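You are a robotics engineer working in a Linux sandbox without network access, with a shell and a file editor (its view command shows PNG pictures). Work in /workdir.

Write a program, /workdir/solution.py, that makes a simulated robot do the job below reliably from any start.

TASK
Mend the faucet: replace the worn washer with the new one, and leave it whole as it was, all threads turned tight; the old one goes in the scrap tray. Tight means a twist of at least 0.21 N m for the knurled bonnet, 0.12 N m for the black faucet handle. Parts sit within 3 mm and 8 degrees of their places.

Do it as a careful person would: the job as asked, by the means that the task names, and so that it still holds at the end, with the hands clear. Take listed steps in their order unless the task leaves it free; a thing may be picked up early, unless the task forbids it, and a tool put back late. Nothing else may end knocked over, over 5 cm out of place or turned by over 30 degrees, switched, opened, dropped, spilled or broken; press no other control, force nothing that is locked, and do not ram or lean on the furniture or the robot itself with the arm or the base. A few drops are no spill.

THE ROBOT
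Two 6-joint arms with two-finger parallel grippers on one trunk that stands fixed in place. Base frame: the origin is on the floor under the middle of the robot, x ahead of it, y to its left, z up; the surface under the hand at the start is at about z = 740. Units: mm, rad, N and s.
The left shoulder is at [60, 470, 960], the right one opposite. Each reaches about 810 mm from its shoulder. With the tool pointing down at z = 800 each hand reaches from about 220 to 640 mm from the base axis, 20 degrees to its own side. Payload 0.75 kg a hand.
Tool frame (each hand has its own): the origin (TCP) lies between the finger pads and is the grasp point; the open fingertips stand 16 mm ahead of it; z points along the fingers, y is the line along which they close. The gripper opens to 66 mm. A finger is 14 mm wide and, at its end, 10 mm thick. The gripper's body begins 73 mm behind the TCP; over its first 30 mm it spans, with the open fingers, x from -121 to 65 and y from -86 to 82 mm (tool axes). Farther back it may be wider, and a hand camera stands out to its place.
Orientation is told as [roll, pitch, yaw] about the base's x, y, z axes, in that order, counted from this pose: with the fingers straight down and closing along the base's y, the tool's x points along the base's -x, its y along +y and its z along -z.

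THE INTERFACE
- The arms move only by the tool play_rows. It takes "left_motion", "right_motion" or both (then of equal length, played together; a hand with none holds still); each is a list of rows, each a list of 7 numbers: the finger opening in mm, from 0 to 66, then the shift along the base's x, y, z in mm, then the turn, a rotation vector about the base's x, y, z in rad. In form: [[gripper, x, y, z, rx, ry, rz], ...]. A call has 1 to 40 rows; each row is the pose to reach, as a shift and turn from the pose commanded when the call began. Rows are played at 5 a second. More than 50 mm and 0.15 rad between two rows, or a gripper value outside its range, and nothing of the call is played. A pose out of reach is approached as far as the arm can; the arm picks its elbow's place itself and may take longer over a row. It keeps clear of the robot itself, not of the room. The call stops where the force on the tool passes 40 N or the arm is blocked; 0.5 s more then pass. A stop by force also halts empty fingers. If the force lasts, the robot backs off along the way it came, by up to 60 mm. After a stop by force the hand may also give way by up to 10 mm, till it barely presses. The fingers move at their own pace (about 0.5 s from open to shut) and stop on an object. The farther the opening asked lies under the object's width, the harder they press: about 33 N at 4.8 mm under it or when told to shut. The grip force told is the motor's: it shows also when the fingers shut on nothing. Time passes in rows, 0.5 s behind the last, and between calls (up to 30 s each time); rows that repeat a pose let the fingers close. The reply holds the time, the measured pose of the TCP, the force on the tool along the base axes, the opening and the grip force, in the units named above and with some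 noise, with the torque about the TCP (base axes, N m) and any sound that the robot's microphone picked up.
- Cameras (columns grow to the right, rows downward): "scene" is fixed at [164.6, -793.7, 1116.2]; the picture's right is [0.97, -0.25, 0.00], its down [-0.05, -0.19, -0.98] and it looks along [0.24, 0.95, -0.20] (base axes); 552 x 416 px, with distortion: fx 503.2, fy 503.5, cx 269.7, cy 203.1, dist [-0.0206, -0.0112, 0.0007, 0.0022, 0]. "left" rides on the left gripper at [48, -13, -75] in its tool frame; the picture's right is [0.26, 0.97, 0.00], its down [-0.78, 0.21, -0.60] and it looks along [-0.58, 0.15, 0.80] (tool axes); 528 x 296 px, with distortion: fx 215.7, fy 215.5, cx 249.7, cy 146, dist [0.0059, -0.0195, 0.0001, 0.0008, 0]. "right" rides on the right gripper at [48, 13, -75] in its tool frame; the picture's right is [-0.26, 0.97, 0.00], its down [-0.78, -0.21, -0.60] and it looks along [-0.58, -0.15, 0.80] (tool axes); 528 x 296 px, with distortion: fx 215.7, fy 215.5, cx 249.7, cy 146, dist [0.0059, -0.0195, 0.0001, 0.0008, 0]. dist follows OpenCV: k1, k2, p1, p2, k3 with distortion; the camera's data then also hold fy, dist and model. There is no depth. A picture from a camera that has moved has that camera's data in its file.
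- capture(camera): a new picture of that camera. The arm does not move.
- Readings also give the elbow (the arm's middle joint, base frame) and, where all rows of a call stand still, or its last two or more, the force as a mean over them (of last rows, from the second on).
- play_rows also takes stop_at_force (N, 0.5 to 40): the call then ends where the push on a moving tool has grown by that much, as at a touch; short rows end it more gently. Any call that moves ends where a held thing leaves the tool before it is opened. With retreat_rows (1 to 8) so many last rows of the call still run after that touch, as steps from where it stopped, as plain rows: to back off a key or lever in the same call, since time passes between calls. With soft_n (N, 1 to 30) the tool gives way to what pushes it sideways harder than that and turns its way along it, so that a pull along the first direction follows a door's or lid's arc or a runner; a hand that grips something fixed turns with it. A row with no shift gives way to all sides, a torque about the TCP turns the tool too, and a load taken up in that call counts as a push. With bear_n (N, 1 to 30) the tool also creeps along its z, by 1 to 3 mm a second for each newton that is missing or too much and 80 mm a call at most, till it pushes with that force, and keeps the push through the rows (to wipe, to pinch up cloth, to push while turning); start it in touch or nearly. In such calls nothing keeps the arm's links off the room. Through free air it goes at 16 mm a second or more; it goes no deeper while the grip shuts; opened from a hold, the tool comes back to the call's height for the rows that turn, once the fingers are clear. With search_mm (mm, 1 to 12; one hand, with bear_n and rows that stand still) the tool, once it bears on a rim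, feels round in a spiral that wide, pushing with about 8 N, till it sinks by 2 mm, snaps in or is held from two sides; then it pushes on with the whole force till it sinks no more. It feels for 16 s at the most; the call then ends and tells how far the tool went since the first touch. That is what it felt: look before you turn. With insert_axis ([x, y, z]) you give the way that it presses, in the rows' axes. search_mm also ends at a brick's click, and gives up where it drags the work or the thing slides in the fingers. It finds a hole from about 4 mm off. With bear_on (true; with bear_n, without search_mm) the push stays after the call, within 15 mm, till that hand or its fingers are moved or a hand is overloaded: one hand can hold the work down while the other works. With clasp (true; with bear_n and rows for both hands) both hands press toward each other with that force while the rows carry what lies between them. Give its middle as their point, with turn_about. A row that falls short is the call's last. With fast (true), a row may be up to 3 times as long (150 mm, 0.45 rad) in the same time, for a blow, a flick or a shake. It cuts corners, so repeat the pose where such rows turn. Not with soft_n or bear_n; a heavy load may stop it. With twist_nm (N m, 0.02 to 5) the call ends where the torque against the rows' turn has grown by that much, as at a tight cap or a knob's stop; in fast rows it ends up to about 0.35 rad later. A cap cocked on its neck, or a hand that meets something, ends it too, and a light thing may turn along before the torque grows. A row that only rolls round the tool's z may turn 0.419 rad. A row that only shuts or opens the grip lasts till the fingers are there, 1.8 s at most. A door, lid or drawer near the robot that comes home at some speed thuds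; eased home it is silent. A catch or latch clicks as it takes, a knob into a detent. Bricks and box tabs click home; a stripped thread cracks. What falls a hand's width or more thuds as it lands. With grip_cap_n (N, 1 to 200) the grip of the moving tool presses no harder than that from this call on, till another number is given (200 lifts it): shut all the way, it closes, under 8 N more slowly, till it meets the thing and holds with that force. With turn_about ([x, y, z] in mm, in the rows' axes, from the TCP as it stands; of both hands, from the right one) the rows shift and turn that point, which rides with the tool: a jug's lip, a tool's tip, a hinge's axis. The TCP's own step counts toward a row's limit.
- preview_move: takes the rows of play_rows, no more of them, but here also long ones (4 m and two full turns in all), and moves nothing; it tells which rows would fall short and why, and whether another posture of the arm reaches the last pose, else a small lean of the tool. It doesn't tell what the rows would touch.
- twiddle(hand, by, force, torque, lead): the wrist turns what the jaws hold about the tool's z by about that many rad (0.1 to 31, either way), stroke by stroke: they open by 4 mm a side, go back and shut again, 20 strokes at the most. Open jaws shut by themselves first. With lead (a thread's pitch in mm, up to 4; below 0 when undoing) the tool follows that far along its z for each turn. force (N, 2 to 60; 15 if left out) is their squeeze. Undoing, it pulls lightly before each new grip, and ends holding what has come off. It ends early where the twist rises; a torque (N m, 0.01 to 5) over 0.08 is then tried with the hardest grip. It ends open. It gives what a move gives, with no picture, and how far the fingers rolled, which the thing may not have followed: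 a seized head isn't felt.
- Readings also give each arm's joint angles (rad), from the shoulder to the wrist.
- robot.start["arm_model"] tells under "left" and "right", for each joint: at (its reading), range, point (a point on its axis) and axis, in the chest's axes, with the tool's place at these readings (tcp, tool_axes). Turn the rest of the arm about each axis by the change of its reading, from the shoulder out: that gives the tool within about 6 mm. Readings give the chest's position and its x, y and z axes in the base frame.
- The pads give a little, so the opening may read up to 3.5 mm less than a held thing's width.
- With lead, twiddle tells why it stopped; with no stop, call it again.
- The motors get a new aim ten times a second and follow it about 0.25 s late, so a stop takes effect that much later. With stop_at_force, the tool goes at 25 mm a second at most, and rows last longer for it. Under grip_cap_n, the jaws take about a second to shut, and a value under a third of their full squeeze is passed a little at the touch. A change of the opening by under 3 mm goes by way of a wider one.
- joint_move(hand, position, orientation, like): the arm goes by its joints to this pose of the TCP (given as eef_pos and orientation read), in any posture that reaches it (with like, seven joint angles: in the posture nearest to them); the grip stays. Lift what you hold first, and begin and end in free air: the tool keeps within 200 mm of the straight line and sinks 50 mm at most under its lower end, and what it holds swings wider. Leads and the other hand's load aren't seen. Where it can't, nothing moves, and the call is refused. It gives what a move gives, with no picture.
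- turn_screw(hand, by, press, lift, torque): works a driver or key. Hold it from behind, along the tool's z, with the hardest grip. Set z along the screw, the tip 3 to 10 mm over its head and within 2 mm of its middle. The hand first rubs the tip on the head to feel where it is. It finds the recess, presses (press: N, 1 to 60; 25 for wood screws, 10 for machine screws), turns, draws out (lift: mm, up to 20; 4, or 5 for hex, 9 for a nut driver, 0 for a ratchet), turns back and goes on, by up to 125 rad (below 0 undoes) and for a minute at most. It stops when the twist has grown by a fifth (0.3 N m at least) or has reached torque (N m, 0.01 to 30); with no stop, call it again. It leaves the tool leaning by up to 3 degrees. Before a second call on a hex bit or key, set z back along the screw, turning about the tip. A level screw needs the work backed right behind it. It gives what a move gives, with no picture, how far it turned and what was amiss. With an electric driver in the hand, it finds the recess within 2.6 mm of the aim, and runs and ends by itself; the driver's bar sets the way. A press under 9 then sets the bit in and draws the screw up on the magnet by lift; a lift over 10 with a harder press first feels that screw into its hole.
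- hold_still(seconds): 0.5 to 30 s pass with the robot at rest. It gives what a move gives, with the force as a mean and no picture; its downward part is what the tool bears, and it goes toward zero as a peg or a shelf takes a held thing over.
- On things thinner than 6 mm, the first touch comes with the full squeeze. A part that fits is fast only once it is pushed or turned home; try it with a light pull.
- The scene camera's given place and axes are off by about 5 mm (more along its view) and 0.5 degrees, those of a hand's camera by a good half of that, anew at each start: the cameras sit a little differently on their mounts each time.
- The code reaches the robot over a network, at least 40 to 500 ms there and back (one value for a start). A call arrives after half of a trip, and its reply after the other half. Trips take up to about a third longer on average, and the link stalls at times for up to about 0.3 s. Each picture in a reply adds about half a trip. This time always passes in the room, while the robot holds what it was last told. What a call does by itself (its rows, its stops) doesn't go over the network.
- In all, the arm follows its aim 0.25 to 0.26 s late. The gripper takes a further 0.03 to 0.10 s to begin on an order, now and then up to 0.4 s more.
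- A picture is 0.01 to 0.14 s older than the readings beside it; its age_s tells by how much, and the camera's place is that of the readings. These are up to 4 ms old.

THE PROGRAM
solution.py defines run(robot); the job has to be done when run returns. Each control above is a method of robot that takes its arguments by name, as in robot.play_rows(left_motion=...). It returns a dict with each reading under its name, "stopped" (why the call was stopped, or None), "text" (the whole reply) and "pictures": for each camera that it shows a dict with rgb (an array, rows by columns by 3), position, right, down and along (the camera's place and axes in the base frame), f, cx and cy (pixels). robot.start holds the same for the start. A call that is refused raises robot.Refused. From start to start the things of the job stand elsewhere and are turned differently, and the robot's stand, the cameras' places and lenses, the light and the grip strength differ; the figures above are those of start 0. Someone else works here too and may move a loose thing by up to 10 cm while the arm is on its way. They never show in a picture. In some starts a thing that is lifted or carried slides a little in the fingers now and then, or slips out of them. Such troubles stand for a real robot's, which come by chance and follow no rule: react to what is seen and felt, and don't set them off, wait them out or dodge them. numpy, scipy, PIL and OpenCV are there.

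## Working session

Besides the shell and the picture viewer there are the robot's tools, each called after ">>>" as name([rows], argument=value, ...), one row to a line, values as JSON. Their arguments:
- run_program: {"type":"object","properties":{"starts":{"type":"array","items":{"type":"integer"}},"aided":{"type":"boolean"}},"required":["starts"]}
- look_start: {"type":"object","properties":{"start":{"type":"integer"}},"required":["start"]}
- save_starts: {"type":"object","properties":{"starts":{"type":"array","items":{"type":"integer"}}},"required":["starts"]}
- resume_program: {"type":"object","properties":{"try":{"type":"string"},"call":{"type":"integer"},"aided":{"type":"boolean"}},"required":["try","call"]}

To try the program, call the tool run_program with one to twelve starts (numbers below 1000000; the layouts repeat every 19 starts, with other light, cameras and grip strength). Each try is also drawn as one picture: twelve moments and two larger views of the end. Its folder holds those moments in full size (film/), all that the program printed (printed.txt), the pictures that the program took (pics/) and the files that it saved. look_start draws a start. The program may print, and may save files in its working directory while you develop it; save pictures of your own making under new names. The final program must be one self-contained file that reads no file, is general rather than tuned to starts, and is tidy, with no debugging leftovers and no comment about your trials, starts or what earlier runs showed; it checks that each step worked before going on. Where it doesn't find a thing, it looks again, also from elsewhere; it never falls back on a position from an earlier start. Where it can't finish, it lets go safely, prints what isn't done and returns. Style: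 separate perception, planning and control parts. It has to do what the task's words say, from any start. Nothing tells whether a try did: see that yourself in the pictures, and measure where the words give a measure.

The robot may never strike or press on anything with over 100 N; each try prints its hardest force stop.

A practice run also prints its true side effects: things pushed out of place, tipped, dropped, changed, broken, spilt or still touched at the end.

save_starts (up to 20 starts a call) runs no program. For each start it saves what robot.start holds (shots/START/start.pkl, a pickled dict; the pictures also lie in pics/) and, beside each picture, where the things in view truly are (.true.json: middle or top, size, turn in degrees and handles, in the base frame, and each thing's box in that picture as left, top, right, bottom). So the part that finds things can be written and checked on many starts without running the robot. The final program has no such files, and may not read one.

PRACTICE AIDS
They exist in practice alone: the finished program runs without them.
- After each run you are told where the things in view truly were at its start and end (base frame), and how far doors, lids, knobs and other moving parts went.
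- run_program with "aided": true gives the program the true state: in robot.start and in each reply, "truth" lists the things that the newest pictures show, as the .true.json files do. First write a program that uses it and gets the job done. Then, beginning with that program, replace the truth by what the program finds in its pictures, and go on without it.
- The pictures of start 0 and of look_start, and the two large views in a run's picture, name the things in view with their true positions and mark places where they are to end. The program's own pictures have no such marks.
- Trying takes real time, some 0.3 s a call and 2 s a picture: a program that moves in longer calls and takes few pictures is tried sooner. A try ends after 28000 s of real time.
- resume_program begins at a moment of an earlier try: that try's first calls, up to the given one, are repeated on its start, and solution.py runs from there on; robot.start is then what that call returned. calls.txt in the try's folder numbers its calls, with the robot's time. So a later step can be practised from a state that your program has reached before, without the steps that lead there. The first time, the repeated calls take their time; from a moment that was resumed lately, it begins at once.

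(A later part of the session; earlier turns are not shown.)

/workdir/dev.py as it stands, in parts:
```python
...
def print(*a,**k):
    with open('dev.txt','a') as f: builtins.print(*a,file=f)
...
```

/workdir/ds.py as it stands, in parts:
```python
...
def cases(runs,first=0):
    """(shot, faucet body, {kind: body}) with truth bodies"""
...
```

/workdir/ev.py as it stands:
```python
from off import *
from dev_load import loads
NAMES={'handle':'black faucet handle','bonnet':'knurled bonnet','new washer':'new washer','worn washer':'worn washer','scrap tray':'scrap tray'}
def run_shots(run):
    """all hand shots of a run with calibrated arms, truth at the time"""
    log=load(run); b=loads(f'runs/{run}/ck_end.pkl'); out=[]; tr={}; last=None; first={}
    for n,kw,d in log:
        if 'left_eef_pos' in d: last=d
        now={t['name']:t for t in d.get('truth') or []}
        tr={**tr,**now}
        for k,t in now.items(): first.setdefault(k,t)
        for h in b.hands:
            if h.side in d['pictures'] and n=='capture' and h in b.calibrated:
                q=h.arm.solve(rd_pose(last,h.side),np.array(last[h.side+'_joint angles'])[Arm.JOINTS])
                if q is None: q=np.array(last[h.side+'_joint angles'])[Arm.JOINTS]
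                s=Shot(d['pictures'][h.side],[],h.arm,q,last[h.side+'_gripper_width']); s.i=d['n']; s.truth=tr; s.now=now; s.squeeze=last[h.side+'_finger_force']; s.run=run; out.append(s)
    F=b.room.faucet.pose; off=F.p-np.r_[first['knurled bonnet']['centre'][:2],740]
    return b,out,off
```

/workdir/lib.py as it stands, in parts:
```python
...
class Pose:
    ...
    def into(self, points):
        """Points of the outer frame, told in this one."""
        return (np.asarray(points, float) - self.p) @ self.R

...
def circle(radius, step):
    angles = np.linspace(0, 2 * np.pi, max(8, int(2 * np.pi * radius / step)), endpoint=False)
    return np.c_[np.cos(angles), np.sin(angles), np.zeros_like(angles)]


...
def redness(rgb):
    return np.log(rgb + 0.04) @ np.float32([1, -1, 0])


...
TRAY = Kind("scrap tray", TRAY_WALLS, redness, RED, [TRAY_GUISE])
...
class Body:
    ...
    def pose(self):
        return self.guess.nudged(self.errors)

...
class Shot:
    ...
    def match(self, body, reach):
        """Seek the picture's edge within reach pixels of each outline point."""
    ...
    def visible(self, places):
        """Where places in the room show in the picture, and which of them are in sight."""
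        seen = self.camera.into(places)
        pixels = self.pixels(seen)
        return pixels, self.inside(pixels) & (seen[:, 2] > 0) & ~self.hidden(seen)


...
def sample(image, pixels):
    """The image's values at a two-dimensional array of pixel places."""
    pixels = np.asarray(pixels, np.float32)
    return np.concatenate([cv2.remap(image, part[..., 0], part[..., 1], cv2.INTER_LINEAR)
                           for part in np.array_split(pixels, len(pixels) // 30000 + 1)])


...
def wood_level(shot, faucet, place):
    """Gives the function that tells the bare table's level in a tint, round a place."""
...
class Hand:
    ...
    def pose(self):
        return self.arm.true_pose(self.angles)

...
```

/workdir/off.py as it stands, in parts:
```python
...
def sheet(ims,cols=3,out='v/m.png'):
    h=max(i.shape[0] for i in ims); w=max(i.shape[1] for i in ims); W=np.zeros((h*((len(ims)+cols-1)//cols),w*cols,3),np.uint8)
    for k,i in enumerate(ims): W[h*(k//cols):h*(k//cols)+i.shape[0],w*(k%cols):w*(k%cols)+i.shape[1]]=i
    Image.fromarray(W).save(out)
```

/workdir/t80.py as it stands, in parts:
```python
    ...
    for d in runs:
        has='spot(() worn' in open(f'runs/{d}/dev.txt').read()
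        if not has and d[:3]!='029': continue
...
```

View /workdir/v/m.png

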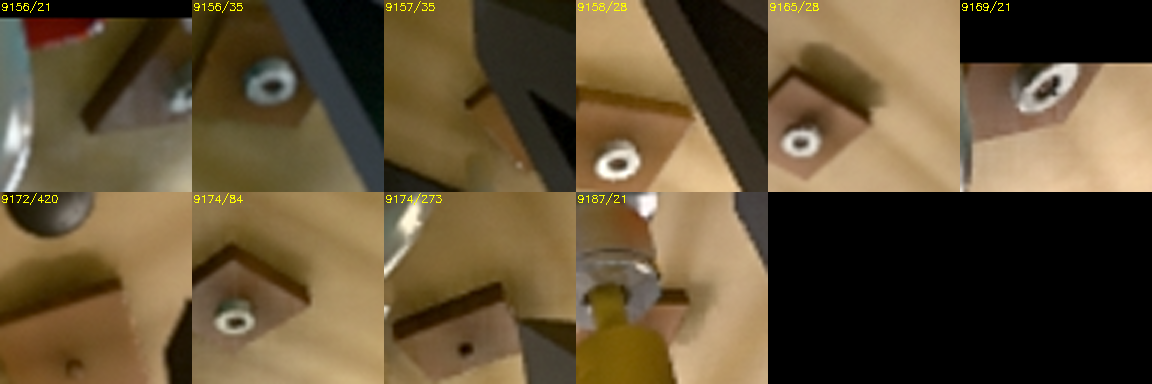

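```bash
cd /workdir && grep -n "is_over_tray\|plan_drop" runs/029_start161/dev.txt | head -4 | cut -c1-200; grep -n "is_over_tray\|plan_drop" runs/029_start169/dev.txt | head -4 | cut -c1-200; cat > t82.py <<'EOF'
from ds import *
import re,sys
R=sys.argv[1:]
calls={}
for d in R:
    for l in open(f'runs/{d}/dev.txt'):
        m=re.match(r'\s*#(\d+) is_over_tray\(<.*?> \[(.*?)\]\) -> (\w+)',l)
        if m and not any(k[0]==d for k in calls): calls[d,int(m[1])]=(np.array(m[2].split(),float),m[3])
ims=[]
for s,F,B in cases([d for d in R if any(k[0]==d for k in calls)],20):
    if (s.run,s.i) in calls:
        place,res=calls[s.run,s.i]
        s.bodies=[F,s.fingers]+list(B.values())
        px,seen=s.visible(place+20*circle(20,2)); red=wood_level(s,F.pose,place)(redness)+.25
        ok=redness(sample(s.smooth,px[None]))[0]>red
        im=cv2.resize((255*s.rgb**.8).astype(np.uint8),None,fx=1.5,fy=1.5)
        for u,o in zip(px[seen],ok[seen]): cv2.circle(im,tuple((u*1.5).astype(int)),2,(0,255,0) if o else (0,0,255),-1)
        print(s.run,s.i,res,'seen %.2f ok %.2f'%(seen.mean(),ok[seen].mean()),B[TRAY].pose.into(place).round())
        cv2.putText(im,'%s %d'%(s.run,s.i),(3,14),0,.5,(255,255,0)); ims.append(im)
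sheet(ims[:4],2)
EOF
OMP_NUM_THREADS=1 timeout 500 python t82.py 029_start161 029_start169 029_start156 029_start157
```

```text
65: #138 plan_drop(held<[-0.6 -0.5 11.9] t[-0.1  0.2]>) -> <[ 524.8 -243.   792.2] t[32.3  1.5]> 
66: #138 plan_drop(held<[-0.6 -0.5 11.9] t[-0.1  0.2]>) -> <[ 524.8 -243.   792.2] t[32.3  1.5]> 
68: #140 is_over_tray(<[438.4 -49.9 741.7] t[-0.  0.]> [ 532.09 -243.15  774.6 ]) -> False 
71: #142 plan_drop(held<[-0.5 -0.5 12. ] t[-0.4  0.1]>) -> <[ 523.4 -242.5  794.7] t[32.3  1.6]> 
65: #140 plan_drop(held<[-0.7 -0.1 12. ] t[0.2 0.1]>) -> <[ 428.4 -114.3  797. ] t[12.5 29.8]> 
66: #140 plan_drop(held<[-0.7 -0.1 12. ] t[0.2 0.1]>) -> <[ 428.4 -114.3  797. ] t[12.5 29.8]> 
68: #142 is_over_tray(<[400.9 -56.8 739.9] t[ 0. -0.]> [ 431.9  -107.36  778.9 ]) -> False 
71: #144 plan_drop(held<[-0.7 -0.6 12.7] t[0.3 0.1]>) -> <[ 428.8 -114.7  794.5] t[12.6 29.8]> 
029_start161 140 False seen 0.66 ok 0.68 [30. 22. 33.]
029_start169 142 False seen 0.87 ok 0.78 [-28. -14.  35.]
029_start156 146 True seen 0.61 ok 1.00 [-4. -0. 20.]
029_start157 139 True seen 0.44 ok 1.00 [-1. -1. 21.]
```

View /workdir/v/m.png

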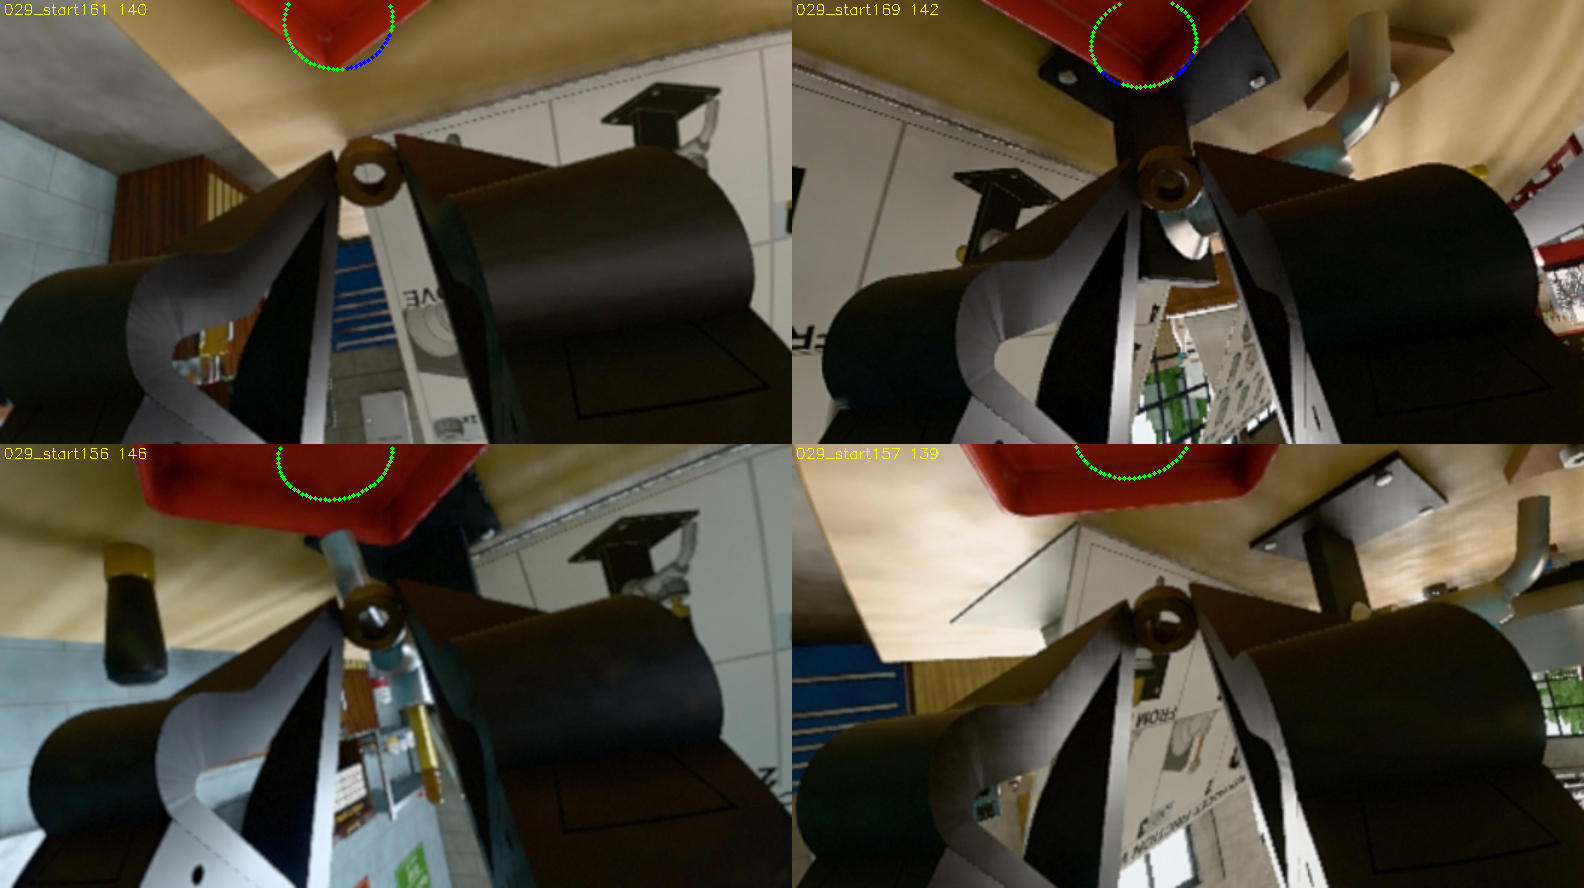

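```bash
cd /workdir && ls && wc -l src/*
```

```text
ba0.py
build.py
cal.py
common.py
dev.py
dev_load.py
devbase.py
dims.json
dims.py
ds.py
e1.py
e2.py
e3.py
ed.py
edge0.py
ev.py
f.sh
fit0.py
fric.py
hd.py
held.py
kin0.py
lay.py
lc.py
lg.sh
lib.py
lib_ctx2.py
lib_old.py
lint.py
mont.py
off.py
old_parts.py
pics
plot.py
pp.py
pv.py
runs
shots
solution.py
src
src_ctx10a
src_ctx11a
src_ctx2
src_ctx4a
src_ctx5a
src_ctx5b
src_ctx7a
src_ctx8a
src_ctx9a
start0
t1.py
t10.py
t11.py
t12.py
t13.py
t14.py
t15.py
t16.py
t17.py
t18.py
t19.py
t2.py
t20.py
t21.py
t22.py
t23.py
t24.py
t25.py
t26.py
t27.py
t28.py
t29.py
t3.py
t30.py
t31.py
t32.py
t33.py
t34.py
t35.py
t36.py
t37.py
t38.py
t39.py
t4.py
t40.py
t41.py
t42.py
t43.py
t44.py
t45.py
t46.py
t47.py
t48.py
t49.py
t5.py
t50.py
t51.py
t52.py
t53.py
t54.py
t55.py
t56.py
t57.py
t58.py
t59.py
t6.py
t60.py
t61.py
t62.py
t63.py
t64.py
t65.py
t66.py
t67.py
t68.py
t69.py
t7.py
t70.py
t71.py
t72.py
t73.py
t74.py
t75.py
t76.py
t77.py
t78.py
t79.py
t8.py
t80.py
t81.py
t82.py
t9.py
v
x0.py
x1.py
x10.py
x11.py
x2.py
x3.py
x4.py
x5.py
x6.py
x7.py
x8.py
x9.py
   208 src/10_geometry.py
   180 src/20_shapes.py
   164 src/25_parts.py
   308 src/30_vision.py
   164 src/40_finding.py
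   212 src/50_control.py
   267 src/60_planning.py
   504 src/70_skills.py
    82 src/80_job.py
  2089 total
```

```bash
cd /workdir && cat src/10_geometry* src/20_shapes* src/25_parts*
```

```text
"""Mend a beer faucet: take off handle and bonnet, change the washer, screw all tight again.

The arms' readings are several degrees off and their joints stick, so the program first
calibrates a hand against the faucet's known shape, then does every grasp and insertion
from fresh pictures, with a servo that learns each joint's dead band.

Parts of the file: geometry, shapes, perception, control, planning, the job.
Units: mm, rad, N and s, in the base frame unless something else is said.
"""
from contextlib import suppress
from copy import deepcopy
from dataclasses import dataclass
from functools import cached_property
from itertools import chain, islice, product, repeat
from operator import itemgetter

import cv2
import numpy as np
from scipy.spatial import ConvexHull

# =====================================================================================
# Geometry
# =====================================================================================

X, Y, Z = np.eye(3)
TOOL_DOWN = np.diag([-1.0, 1.0, -1.0])  # the tool's axes at roll = pitch = yaw = 0


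class Trouble(Exception):
    """A step has not worked."""


def unit(vector):
    return vector / (np.linalg.norm(vector, axis=-1, keepdims=True) + 1e-12)


def length(vector):
    return float(np.linalg.norm(vector))


def turn(vector):
    """The rotation matrix of a rotation vector."""
    return cv2.Rodrigues(np.asarray(vector, float))[0]


def turn_vector(matrix):
    """The rotation vector of a rotation matrix."""
    sine = 0.5 * np.array([matrix[2, 1] - matrix[1, 2], matrix[0, 2] - matrix[2, 0], matrix[1, 0] - matrix[0, 1]])
    angle = np.arctan2(length(sine), 0.5 * (np.trace(matrix) - 1))
    return unit(sine) * angle if angle < 3 else cv2.Rodrigues(matrix)[0].ravel()


def wrap(angle):
    return (angle + np.pi) % (2 * np.pi) - np.pi


def heading(vector):
    """The direction of a vector, seen from above."""
    return float(np.arctan2(vector[1], vector[0]))


class Pose:
    """A place p and the axes R (as columns) of one frame in another."""

    def __init__(self, p=(0, 0, 0), R=np.eye(3)):
        self.p = np.array(p, float)
        self.R = np.array(R, float)

    def __matmul__(self, other):
        return Pose(self.p + self.R @ other.p, self.R @ other.R)

    def inverse(self):
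        return Pose(-self.R.T @ self.p, self.R.T)

    def out(self, points):
        """Points of this frame, told in the outer one."""
        return np.asarray(points, float) @ self.R.T + self.p

    def into(self, points):
        """Points of the outer frame, told in this one."""
        return (np.asarray(points, float) - self.p) @ self.R

    def shifted(self, shift):
        return Pose(self.p + shift, self.R)

    def nudged(self, step):
        """Shifted by step[:3] and turned about its own origin by step[3:], in the outer axes."""
        return Pose(self.p + step[:3], turn(step[3:]) @ self.R)

    def step_to(self, other):
        return np.r_[other.p - self.p, turn_vector(other.R @ self.R.T)]

    @property
    def tilt(self):
        """The angle between its z and the outer z."""
        return float(np.arccos(np.clip(self.R[2, 2], -1, 1)))

    @property
    def yaw(self):
        return heading(self.R[:, 0])


def upright(place, yaw=0.0):
    return Pose(place, turn(yaw * Z))


def tool_pose(place, yaw=0.0, lean=0.0):
    """The tool pointing down, its camera looking toward yaw; lean swings the fingers that way too."""
    return Pose(place, turn(yaw * Z) @ turn(-lean * Y) @ TOOL_DOWN)


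class Arm:
    """An arm's chain of six joints, with the errors of its readings as far as they are known."""

    JOINTS = [0, 1, 3, 4, 5, 6]  # the readings hold a seventh joint that does not move
    OFFSET_SPREAD = [0.015, 0.015, 0.02, 0.05, 0.05, 0.06]
    MOUNT_SPREAD = [3.5, 3.5, 3.5, 0.006, 0.006, 0.006]

    def __init__(self, model, chest, camera):
        self.points = chest.out(np.array(model["point"])[self.JOINTS])
        self.axes = unit(np.array(model["axis"])[self.JOINTS] @ chest.R.T)
        self.home = np.array(model["at"])[self.JOINTS]
        self.limits = np.array(model["range"])[self.JOINTS]
        self.tool = chest @ Pose(model["tcp"], nearest_rotation(np.array(model["tool_axes"]).T))
        self.shoulder, elbow, wrist = self.points[[1, 2, 4]]
        self.upper, self.fore = length(elbow - self.shoulder), length(wrist - elbow)
        self.wrist = self.tool.into(wrist)
        self.told_mount = self.tool.inverse() @ camera
        self.errors = np.zeros(12)  # six joint offsets, then the camera's shift and turn on the tool
        self.spread = np.r_[self.OFFSET_SPREAD, self.MOUNT_SPREAD]

    @property
    def mount(self):
        return self.told_mount.nudged(self.errors[6:])

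    def chain(self, angles):
        """The tool's pose at these joint angles, and its shift and turn per radian of each joint."""
        R, shift = np.eye(3), np.zeros(3)
        axes, points = np.empty((6, 3)), np.empty((6, 3))
        for k, (axis, point, angle) in enumerate(zip(self.axes, self.points, angles - self.home)):
            axes[k], points[k] = R @ axis, R @ point + shift
            R = R @ turn(axis * angle)
            shift = points[k] - R @ point
        tool = Pose(shift, R) @ self.tool
        return tool, np.c_[np.cross(axes, tool.p - points), axes].T

    def solve(self, pose, seed):
        """The joint angles next to seed at which the chain ends in pose; None if there are none."""
        angles = np.array(seed, float)
        for _ in range(40):
            tool, rates = self.chain(angles)
            miss = tool.step_to(pose)
            if length(miss[:3]) < 0.01 and length(miss[3:]) < 1e-4:
                return angles
            step = np.linalg.solve(rates, miss)
            angles += step * min(1.0, 0.3 / np.abs(step).max())
        return None

    def true_pose(self, angles):
        return self.chain(angles + self.errors[:6])[0]

    def swivel(self, angle):
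        """The motion of everything that the arm carries when its first joint turns by this angle."""
        R = turn(angle * self.axes[0])
        return Pose(self.points[0] - R @ self.points[0], R)

    def stretch(self, pose):
        """How far the wrist is from the shoulder with the tool at pose, less the most that it can be."""
        return length(pose.out(self.wrist) - self.shoulder) - self.upper - self.fore

    def within_reach(self, pose, pivot, spare=9.0):
        """A pose, leant about a pivot by as little as keeps the arm this far from standing straight."""
        lean = turn(np.clip((self.stretch(pose) + spare) / 190, 0, 0.1) * np.cross(Z, self.inward(pose.p)))
        return Pose(pivot + lean @ (pose.p - pivot), lean @ pose.R)

    def angles_for(self, pose, seed=None, spare=0.05):
        """The readings, so far within their ranges, at which the tool truly is at pose; None if there are none."""
        if self.stretch(pose) > -1.0:
            return None
        angles = self.solve(pose, self.seed(pose) if seed is None else seed + self.errors[:6])
        if angles is None:
            return None
        angles -= self.errors[:6]
        inside = np.all((angles > self.limits[:, 0] + spare) & (angles < self.limits[:, 1] - spare))
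        return angles if inside and angles[4] > 0.2 else None

    def bearing(self, place):
        """The direction from the shoulder to a place, seen from above."""
        return heading(place - self.shoulder)

    def inward(self, place):
        """The level direction from a place toward the shoulder."""
        return unit((self.shoulder - place) * [1, 1, 0])

    def seed(self, pose):
        """Rough joint angles for a pose: the home posture, swung round to it."""
        swing = wrap(self.bearing(pose.out(self.wrist)) - self.bearing(self.points[4]))
        roll = wrap(Pose(R=pose.R @ TOOL_DOWN).yaw - Pose(R=self.tool.R @ TOOL_DOWN).yaw - swing)
        angles = self.home + [swing * np.sign(self.axes[0, 2]), 0, 0, 0, -0.4, roll * np.sign(self.axes[5, 2])]
        angles[5] = wrap(angles[5])
        return angles


def nearest_rotation(matrix):
    left, _, right = np.linalg.svd(matrix)
    return left @ right


# =====================================================================================
# Shapes
# =====================================================================================
# A solid can hide points from an eye and give its outline as points, tangents and outward
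# directions. Its "look" tells how the outline shows: DARK or BRIGHT against what lies
# behind it, EITHER, or None where the solid only hides other things.

DARK, BRIGHT, EITHER = 1, -1, 0
SKIN = 0.3  # a solid hides only what lies this far behind its surface
SURFACE_MM = 7.0  # spacing of the points that stand for a solid's surface


def spaced(start, end, step):
    count = max(1, int(round(length(end - start) / step)))
    return start + ((np.arange(count) + 0.5) / count)[:, None] * (end - start)


def gathered(pieces):
    """Join (points, tangents, outward) pieces, in which a single direction stands for all points."""
    if not pieces:
        return np.zeros((3, 0, 3))
    return [np.concatenate([np.broadcast_to(piece[k], piece[0].shape) for piece in pieces]) for k in range(3)]


class Hull:
    """The convex hull of some corners."""

    def __init__(self, corners, look=None):
        self.corners, self.look = np.array(corners, float), look
        self.middle = self.corners.mean(0)
        hull = ConvexHull(self.corners)
        self.planes, self.triangles = hull.equations, self.corners[hull.simplices]
        self.edges = [(*np.sort(np.delete(hull.simplices[face], k)), face, other)
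                      for face, others in enumerate(hull.neighbors)
                      for k, other in enumerate(others)
                      if face < other and self.planes[face, :3] @ self.planes[other, :3] < 0.9999]
        self.edges.sort()

    def hides(self, eye, points):
        start = self.planes[:, :3] @ eye + self.planes[:, 3] + SKIN
        rate = (points - eye) @ self.planes[:, :3].T + 1e-12
        cross = -start / rate
        return np.where(rate < 0, cross, 0).max(1, initial=0) < np.where(rate > 0, cross, 1).min(1, initial=1)

    def outline(self, eye, step):
        facing = self.planes[:, :3] @ eye + self.planes[:, 3] > 0
        return gathered([(spaced(self.corners[a], self.corners[b], step), unit(self.corners[b] - self.corners[a]),
                          self.planes[face, :3] + self.planes[other, :3])
                         for a, b, face, other in self.edges if facing[face] != facing[other]])

    @cached_property
    def surface(self):
        lines = [spaced(start, start + (c - b) * length(start - a) / length(b - a), SURFACE_MM)
                 for a, b, c in self.triangles for start in spaced(a, b, SURFACE_MM)]
        return np.concatenate([self.corners] + lines)


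def box(low, high, look=None):
    return Hull([(x, y, z) for x in (low[0], high[0]) for y in (low[1], high[1]) for z in (low[2], high[2])], look)


class Lathe:
    """A convex turned shape: (radius, height) pairs along the z of a frame.

    The outline of an end that is joined to another solid is left out. With creases, the
    rings show also where they lie in front of the shape.
    """

    def __init__(self, profile, look=None, frame=Pose(), joined=(), creases=False):
        self.profile, self.look, self.frame = np.array(profile, float), look, frame
        self.joined, self.creases = joined, creases
        self.middle = frame.out(self.profile[:, 1].mean() * Z)
        slopes = np.diff(self.profile, axis=0)
        self.normals = unit(np.r_[[(0, -1)], np.c_[slopes[:, 1], -slopes[:, 0]], [(0, 1)]])

    def hides(self, eye, points):
        eye = self.frame.into(eye)
        ray = self.frame.into(points) - eye + 1e-9
        hidden = np.zeros(len(ray), bool)
        bottom, top = self.profile[0, 1] + SKIN, self.profile[-1, 1] - SKIN
        for (r0, h0), (r1, h1) in zip(self.profile[:-1], self.profile[1:]):
            ends = np.clip((np.array([[max(h0, bottom)], [min(h1, top)]]) - eye[2]) / ray[:, 2], 0, 1)
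            near, far = ends.min(0), ends.max(0)
            flare = (r1 - r0) / (h1 - h0)
            radius = r0 - SKIN + flare * (eye[2] - h0)
            a = ray[:, 0] ** 2 + ray[:, 1] ** 2 - (flare * ray[:, 2]) ** 2 + 1e-12
            b = ray[:, :2] @ eye[:2] - radius * flare * ray[:, 2]
            along = np.array([near, far, np.clip(-b / a, near, far)])
            hidden |= (far > near) & ((a * along ** 2 + 2 * b * along).min(0) + eye[:2] @ eye[:2] < radius ** 2)
        return hidden

    def outline(self, eye, step):
        eye = self.frame.into(eye)
        bearing, pieces = heading(eye), []
        for k, (radius, height) in enumerate(self.profile):
            if k in self.joined:
                continue
            radial = circle(radius, step)
            points = radius * radial + height * Z
            below, above = [normal[0] * radial + normal[1] * Z for normal in self.normals[k:k + 2]]
            facing = [((eye - points) * normals).sum(1) > 0 for normals in (below, above)]
            edge = facing[0] | facing[1] if self.creases else facing[0] ^ facing[1]
            pieces.append((points[edge], np.cross(Z, radial[edge]), (below + above)[edge]))
        for (r0, h0), (r1, h1), normal in zip(self.profile[:-1], self.profile[1:], self.normals[1:]):
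            cosine = (r0 - (eye[2] - h0) * normal[1] / normal[0]) / (length(eye[:2]) + 1e-9)
            for side in (-1, 1) if abs(cosine) < 1 else ():
                radial = turn((bearing + side * np.arccos(cosine)) * Z)[:, 0]
                start, end = r0 * radial + h0 * Z, r1 * radial + h1 * Z
                pieces.append((spaced(start, end, step), unit(end - start), normal[0] * radial + normal[1] * Z))
        points, tangents, outward = gathered(pieces)
        return self.frame.out(points), tangents @ self.frame.R.T, outward @ self.frame.R.T

    @cached_property
    def surface(self):
        between = [spaced(a, b, SURFACE_MM) for a, b in zip(self.profile, self.profile[1:])]
        profile = np.vstack([self.profile] + between)
        rings = [radius * circle(radius, SURFACE_MM) + height * Z for radius, height in profile]
        return self.frame.out(np.concatenate(rings))


class Ring(Lathe):
    """A turned shape with a hole through it, which is narrowest at two (radius, height) rims."""

    def __init__(self, profile, rims, frame):
        super().__init__(profile, EITHER, frame, creases=True)
        self.rims = rims

    def hides(self, eye, points):
        start, ends = self.frame.into(eye), self.frame.into(points)
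        through = np.ones(len(points), bool)
        for radius, height in self.rims:
            along = np.clip((height - start[2]) / (ends[:, 2:] - start[2] + 1e-9), 0, 1)
            through &= np.linalg.norm((start + along * (ends - start))[:, :2], axis=1) < radius + SKIN
        return super().hides(eye, points) & ~through

    def outline(self, eye, step):
        rims = [(circle(radius, step) @ self.frame.R.T, radius, self.frame.out(height * Z))
                for radius, height in self.rims]
        return gathered([super().outline(eye, step)] +
                        [(middle + radius * radial, np.cross(self.frame.R[:, 2], radial), -radial)
                         for radial, radius, middle in rims])


def circle(radius, step):
    angles = np.linspace(0, 2 * np.pi, max(8, int(2 * np.pi * radius / step)), endpoint=False)
    return np.c_[np.cos(angles), np.sin(angles), np.zeros_like(angles)]


class Marking:
    """A line that shows in pictures, but has no bulk."""

    surface = np.zeros((0, 3))

    def hides(self, eye, points):
        return np.zeros(len(points), bool)


class Edge(Marking):
    """A stretch, from one share to another, of the straight edge between two corners."""

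    def __init__(self, start, end, outward, look, shares=(0, 1)):
        self.start, self.end = (np.array(start) + share * np.subtract(end, start) for share in shares)
        self.middle, self.outward, self.look = (self.start + self.end) / 2, np.array(outward, float), look

    def outline(self, eye, step):
        return gathered([(spaced(self.start, self.end, step), unit(self.end - self.start), self.outward)])


class Rim(Marking):
    """A circle on a level face, such as a hole's mouth; look is that of its inside."""

    def __init__(self, radius, middle, look):
        self.radius, self.middle, self.look = radius, np.array(middle, float), look

    def outline(self, eye, step):
        radial = circle(self.radius, step)
        piece = (self.middle + self.radius * radial, np.cross(Z, radial), radial)
        return gathered([piece] if eye[2] > self.middle[2] else [])


# The faucet's frame has its origin on the table under the stem, and x from the spout to the
# back.

LEVEL_AXIS = Pose((0, 0, 85), turn(np.pi / 2 * Y))
TABLE_Z, STEM_TOP = 740.0, 156.0
STAND = [
    box((0, -50, 0), (100, 50, 4), DARK),  # the plate
    box((59, -30, 3), (70, 30, 119), DARK),  # the upright
    *[Rim(3.7, (x, y, 5), BRIGHT) for x in (10, 90) for y in (-40, 40)],  # screws
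    Lathe([(12, -15), (12, 35.6)], EITHER, LEVEL_AXIS, joined=(0, 1)),  # the body
    Lathe([(16, 35.6), (16, 47.6)], EITHER, LEVEL_AXIS, joined=(1,)),  # the collar
    Lathe([(15, 47.6), (24, 57), (24, 59)], EITHER, LEVEL_AXIS, joined=(0,)),  # the flange
    Lathe([(10.8, 70), (10.8, 106.5)], EITHER, LEVEL_AXIS, joined=(0,)),  # the shank
    Hull([(x, y, z) for y in (-7, 7) for x, z in [(-47, 40), (-33, 36), (-36, 78), (-15, 90), (-15, 72)]]),  # the spout
    Lathe([(10.5, 85), (10.5, 112)]),  # the neck
    Lathe([(4.1, 112), (4.1, STEM_TOP)], EITHER, joined=(0,)),  # the stem
]
LEAFLET_NEAREST, LEAFLET_HEIGHT = 135.0, 280.0
WORKPLACE = np.array([(-240, -295), (LEAFLET_NEAREST, 345)])  # the corners of the table's part where things are sought
TRUNK_FRONT, TRUNK_TOP = 175.0, 890.0  # of the robot's own beam, in the base frame
FINGERTIP = 16.0  # how far the fingertips stand ahead of the TCP


# Tints are measures of a colour in which a thing stands out from the wooden table.
def brightness(rgb):
    return np.log(rgb + 0.04).mean(-1)


def redness(rgb):
    return np.log(rgb + 0.04) @ np.float32([1, -1, 0])


def ruddiness(rgb):
    return 2.5 * redness(rgb)


def greyness(rgb):
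    return np.log(rgb + 0.04) @ np.float32([-1.6, 1.2, 0.4])


def dullness(rgb):
    return -np.log(np.maximum(rgb[..., 0] - rgb[..., 2], 0) + 0.08)


# Colours, as the ranges by which tints exceed those of the wood.
STEEL = {dullness: (0.25, 4), greyness: (0.0, 0.95), redness: (-0.38, 0.0)}
WHITE = {greyness: (0.2, 0.95), redness: (-0.38, -0.04)}
BLACK = {brightness: (-4, -0.55), dullness: (0.5, 4)}
BROWN = {brightness: (-2, -0.1), greyness: (-0.6, 0.35)}
RED = {redness: (0.4, 4)}
TAN = {redness: (0.09, 0.35)}


def handle_solids(z=0.0):
    frame = Pose(z * Z)
    return [Lathe([(11.5, -68), (11.5, -50.3)], EITHER, frame),  # the brass ferrule
            Lathe([(10.6, -50), (13.8, 0)], DARK, frame, joined=(1,)),
            Lathe([(13.7, -1.5), (13.8, 0), (13, 3.2), (8, 7)], EITHER, frame, joined=(0,))]  # the glossy top


def bonnet_solids(z=0.0):
    return [Ring([(14.65, -9.75), (14.5, 6.9), (13.8, 9.75)], [(11.8, -9.75), (5.3, 9.3)], Pose(z * Z))]


def washer_solids(top):
    return [Ring([(10.2, -4), (top, 4)], [(4.6, -2.5), (5.1, 2.9)], Pose())]


@dataclass
class Guise:
    """A way in which a thing may rest on the table, and what it is then sought by."""

    rests: list  # the poses that it can have at a place
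    face: list  # its outline in its tint
    patch: np.ndarray  # points at which it has its colour
    ends: tuple = (Pose(),)  # the turns of it that leave this outline much as it is
    faint: float = 0.0  # an allowance for an outline that shows badly


@dataclass(eq=False)
class Kind:
    """A kind of loose thing."""

    name: str
    solids: list
    tint: object  # the tint in which it stands out
    colour: dict
    guises: list


@dataclass(eq=False)
class Part(Kind):
    """A part of the faucet. Its frame has its origin on its axis, where the fingers pinch it."""

    foot: float  # how far its foot is under its origin
    seat: float  # the height of its foot on the faucet
    grip: float  # the height of the TCP over its foot
    width: float  # the opening that the fingers read on it
    steady: float = 0.6  # the tilt from which it still falls back onto its foot
    hollow: float = 0.0  # how far the stem goes into it before meeting its narrow hole
    thread: float = 0.0  # how far it rises as it is screwed off
    twist: float = 0.0  # the torque with which it is tightened

    @property
    def height(self):
        return self.foot + max(solid.surface[:, 2].max(initial=0) for solid in self.solids)

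    @property
    def seated(self):
        return Pose((self.seat + self.foot) * Z)


def turned_round(count, period, rest=Pose()):
    return [upright((0, 0, 0), period * k / count) @ rest for k in range(count)]


def washer_guise(look, heights):
    return Guise([Pose(z * Z) for z in heights], [Lathe([(10, -4), (10, 4)], look)], 7.5 * circle(7.5, 2) + 4 * Z)


EITHER_END = (Pose(), Pose(R=turn(np.pi * X)))
TRAY_WALLS = [box((side * 51, -41, 0), (side * 54, 41, 22), EITHER) for side in (-1, 1)] + [
    box((-54, side * 38, 0), (54, side * 41, 22), EITHER) for side in (-1, 1)]
TRAY_GUISE = Guise(turned_round(14, np.pi), [box((-54, -41, 0), (54, 41, 22), BRIGHT)], 30 * circle(30, 6) + 10 * Z)
BLOCK_GUISE = Guise(turned_round(8, np.pi / 2), [box((-30, -30, 0), (30, 30, 12), BRIGHT)], 24 * circle(24, 4) + 12 * Z)
HANDLE_FACE, HANDLE_PATCH = [Lathe([(10.6, -50), (13.8, 0), (10, 6)], DARK)], 5 * circle(5, 2) - 25 * Z
HANDLE_GUISES = [Guise([Pose(68 * Z)], HANDLE_FACE, HANDLE_PATCH),
                 Guise(turned_round(24, 2 * np.pi, Pose(13.8 * Z, turn(1.54 * Y))), HANDLE_FACE, HANDLE_PATCH,
                       (Pose(), Pose(-43 * Z, turn(np.pi * X))))]
BONNET_GUISES = [Guise([Pose(9.75 * Z)], [Rim(14.2, 9.75 * Z, BRIGHT)], 10 * circle(10, 2) + 9.75 * Z, EITHER_END),
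                 Guise(turned_round(10, np.pi, Pose(14.65 * Z, turn(np.pi / 2 * Y))),
                       [box((-12, -12, -9.75), (-7, 12, 9.75), BRIGHT)], 6 * circle(6, 2), EITHER_END, faint=0.2)]

TRAY = Kind("scrap tray", TRAY_WALLS, redness, RED, [TRAY_GUISE])
BLOCK = Kind("washer block", [box((-30, -30, 0), (30, 30, 12), EITHER)], ruddiness, TAN, [BLOCK_GUISE])
HANDLE = Part("handle", handle_solids(), brightness, BLACK, HANDLE_GUISES,
              foot=68, seat=140, grip=35, width=26.4, steady=0.12, thread=4.7, twist=0.36)
BONNET = Part("bonnet", bonnet_solids(), dullness, STEEL, BONNET_GUISES,
              foot=9.75, seat=104, grip=17, width=28.3, hollow=14, thread=3.8, twist=0.42)
WORN_WASHER = Part("worn washer", washer_solids(9.9), brightness, BROWN, [washer_guise(DARK, [4])],
                   foot=4, seat=112, grip=17, width=18.5)
NEW_WASHER = Part("new washer", washer_solids(10.17), greyness, WHITE, [washer_guise(BRIGHT, [4, 16])],
                  foot=4, seat=112, grip=16.5, width=18.5)
WHOLE_FAUCET = STAND + bonnet_solids(BONNET.seated.p[2]) + handle_solids(HANDLE.seated.p[2])


def finger_solids(opening):
    """Both fingers in the tool's frame, with those of their edges that show well to the hand's camera."""
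    solids = []
    for side in (-1, 1):
        def placed(corners):
            return (np.array(corners) + opening / 2 * Y) * [1, side, 1]

        near_tip, far_tip = tip = placed([(9.2, 0.55, 15.3), (-0.3, -0.06, 13.5)])
        near_waist, far_waist, _ = waist = placed([(16.05, 16.7, -20), (-12.4, 3.36, -20), (18.5, 1, -20)])
        root = placed([(-19, 3, -45), (-13, 2, -55), (30, 5, -50), (26, 22, -48), (-8, 18, -55)])
        section = [(30, -50), (38, -63), (30, -72), (-15, -72), (-13, -55)]
        drum = placed([(x, y, z) for y in (9, 50) for x, z in section])
        solids += [Hull(np.r_[tip, waist]), Hull(np.r_[waist, root]), Hull(drum),
                   Edge(near_tip, near_waist, (1, side, 1), DARK, (0.08, 0.8)), Edge(near_tip, far_tip, Z, DARK),
                   Edge(far_tip, far_waist, (-1, -side, 0), DARK, (0.1, 1))]
    return solids
```

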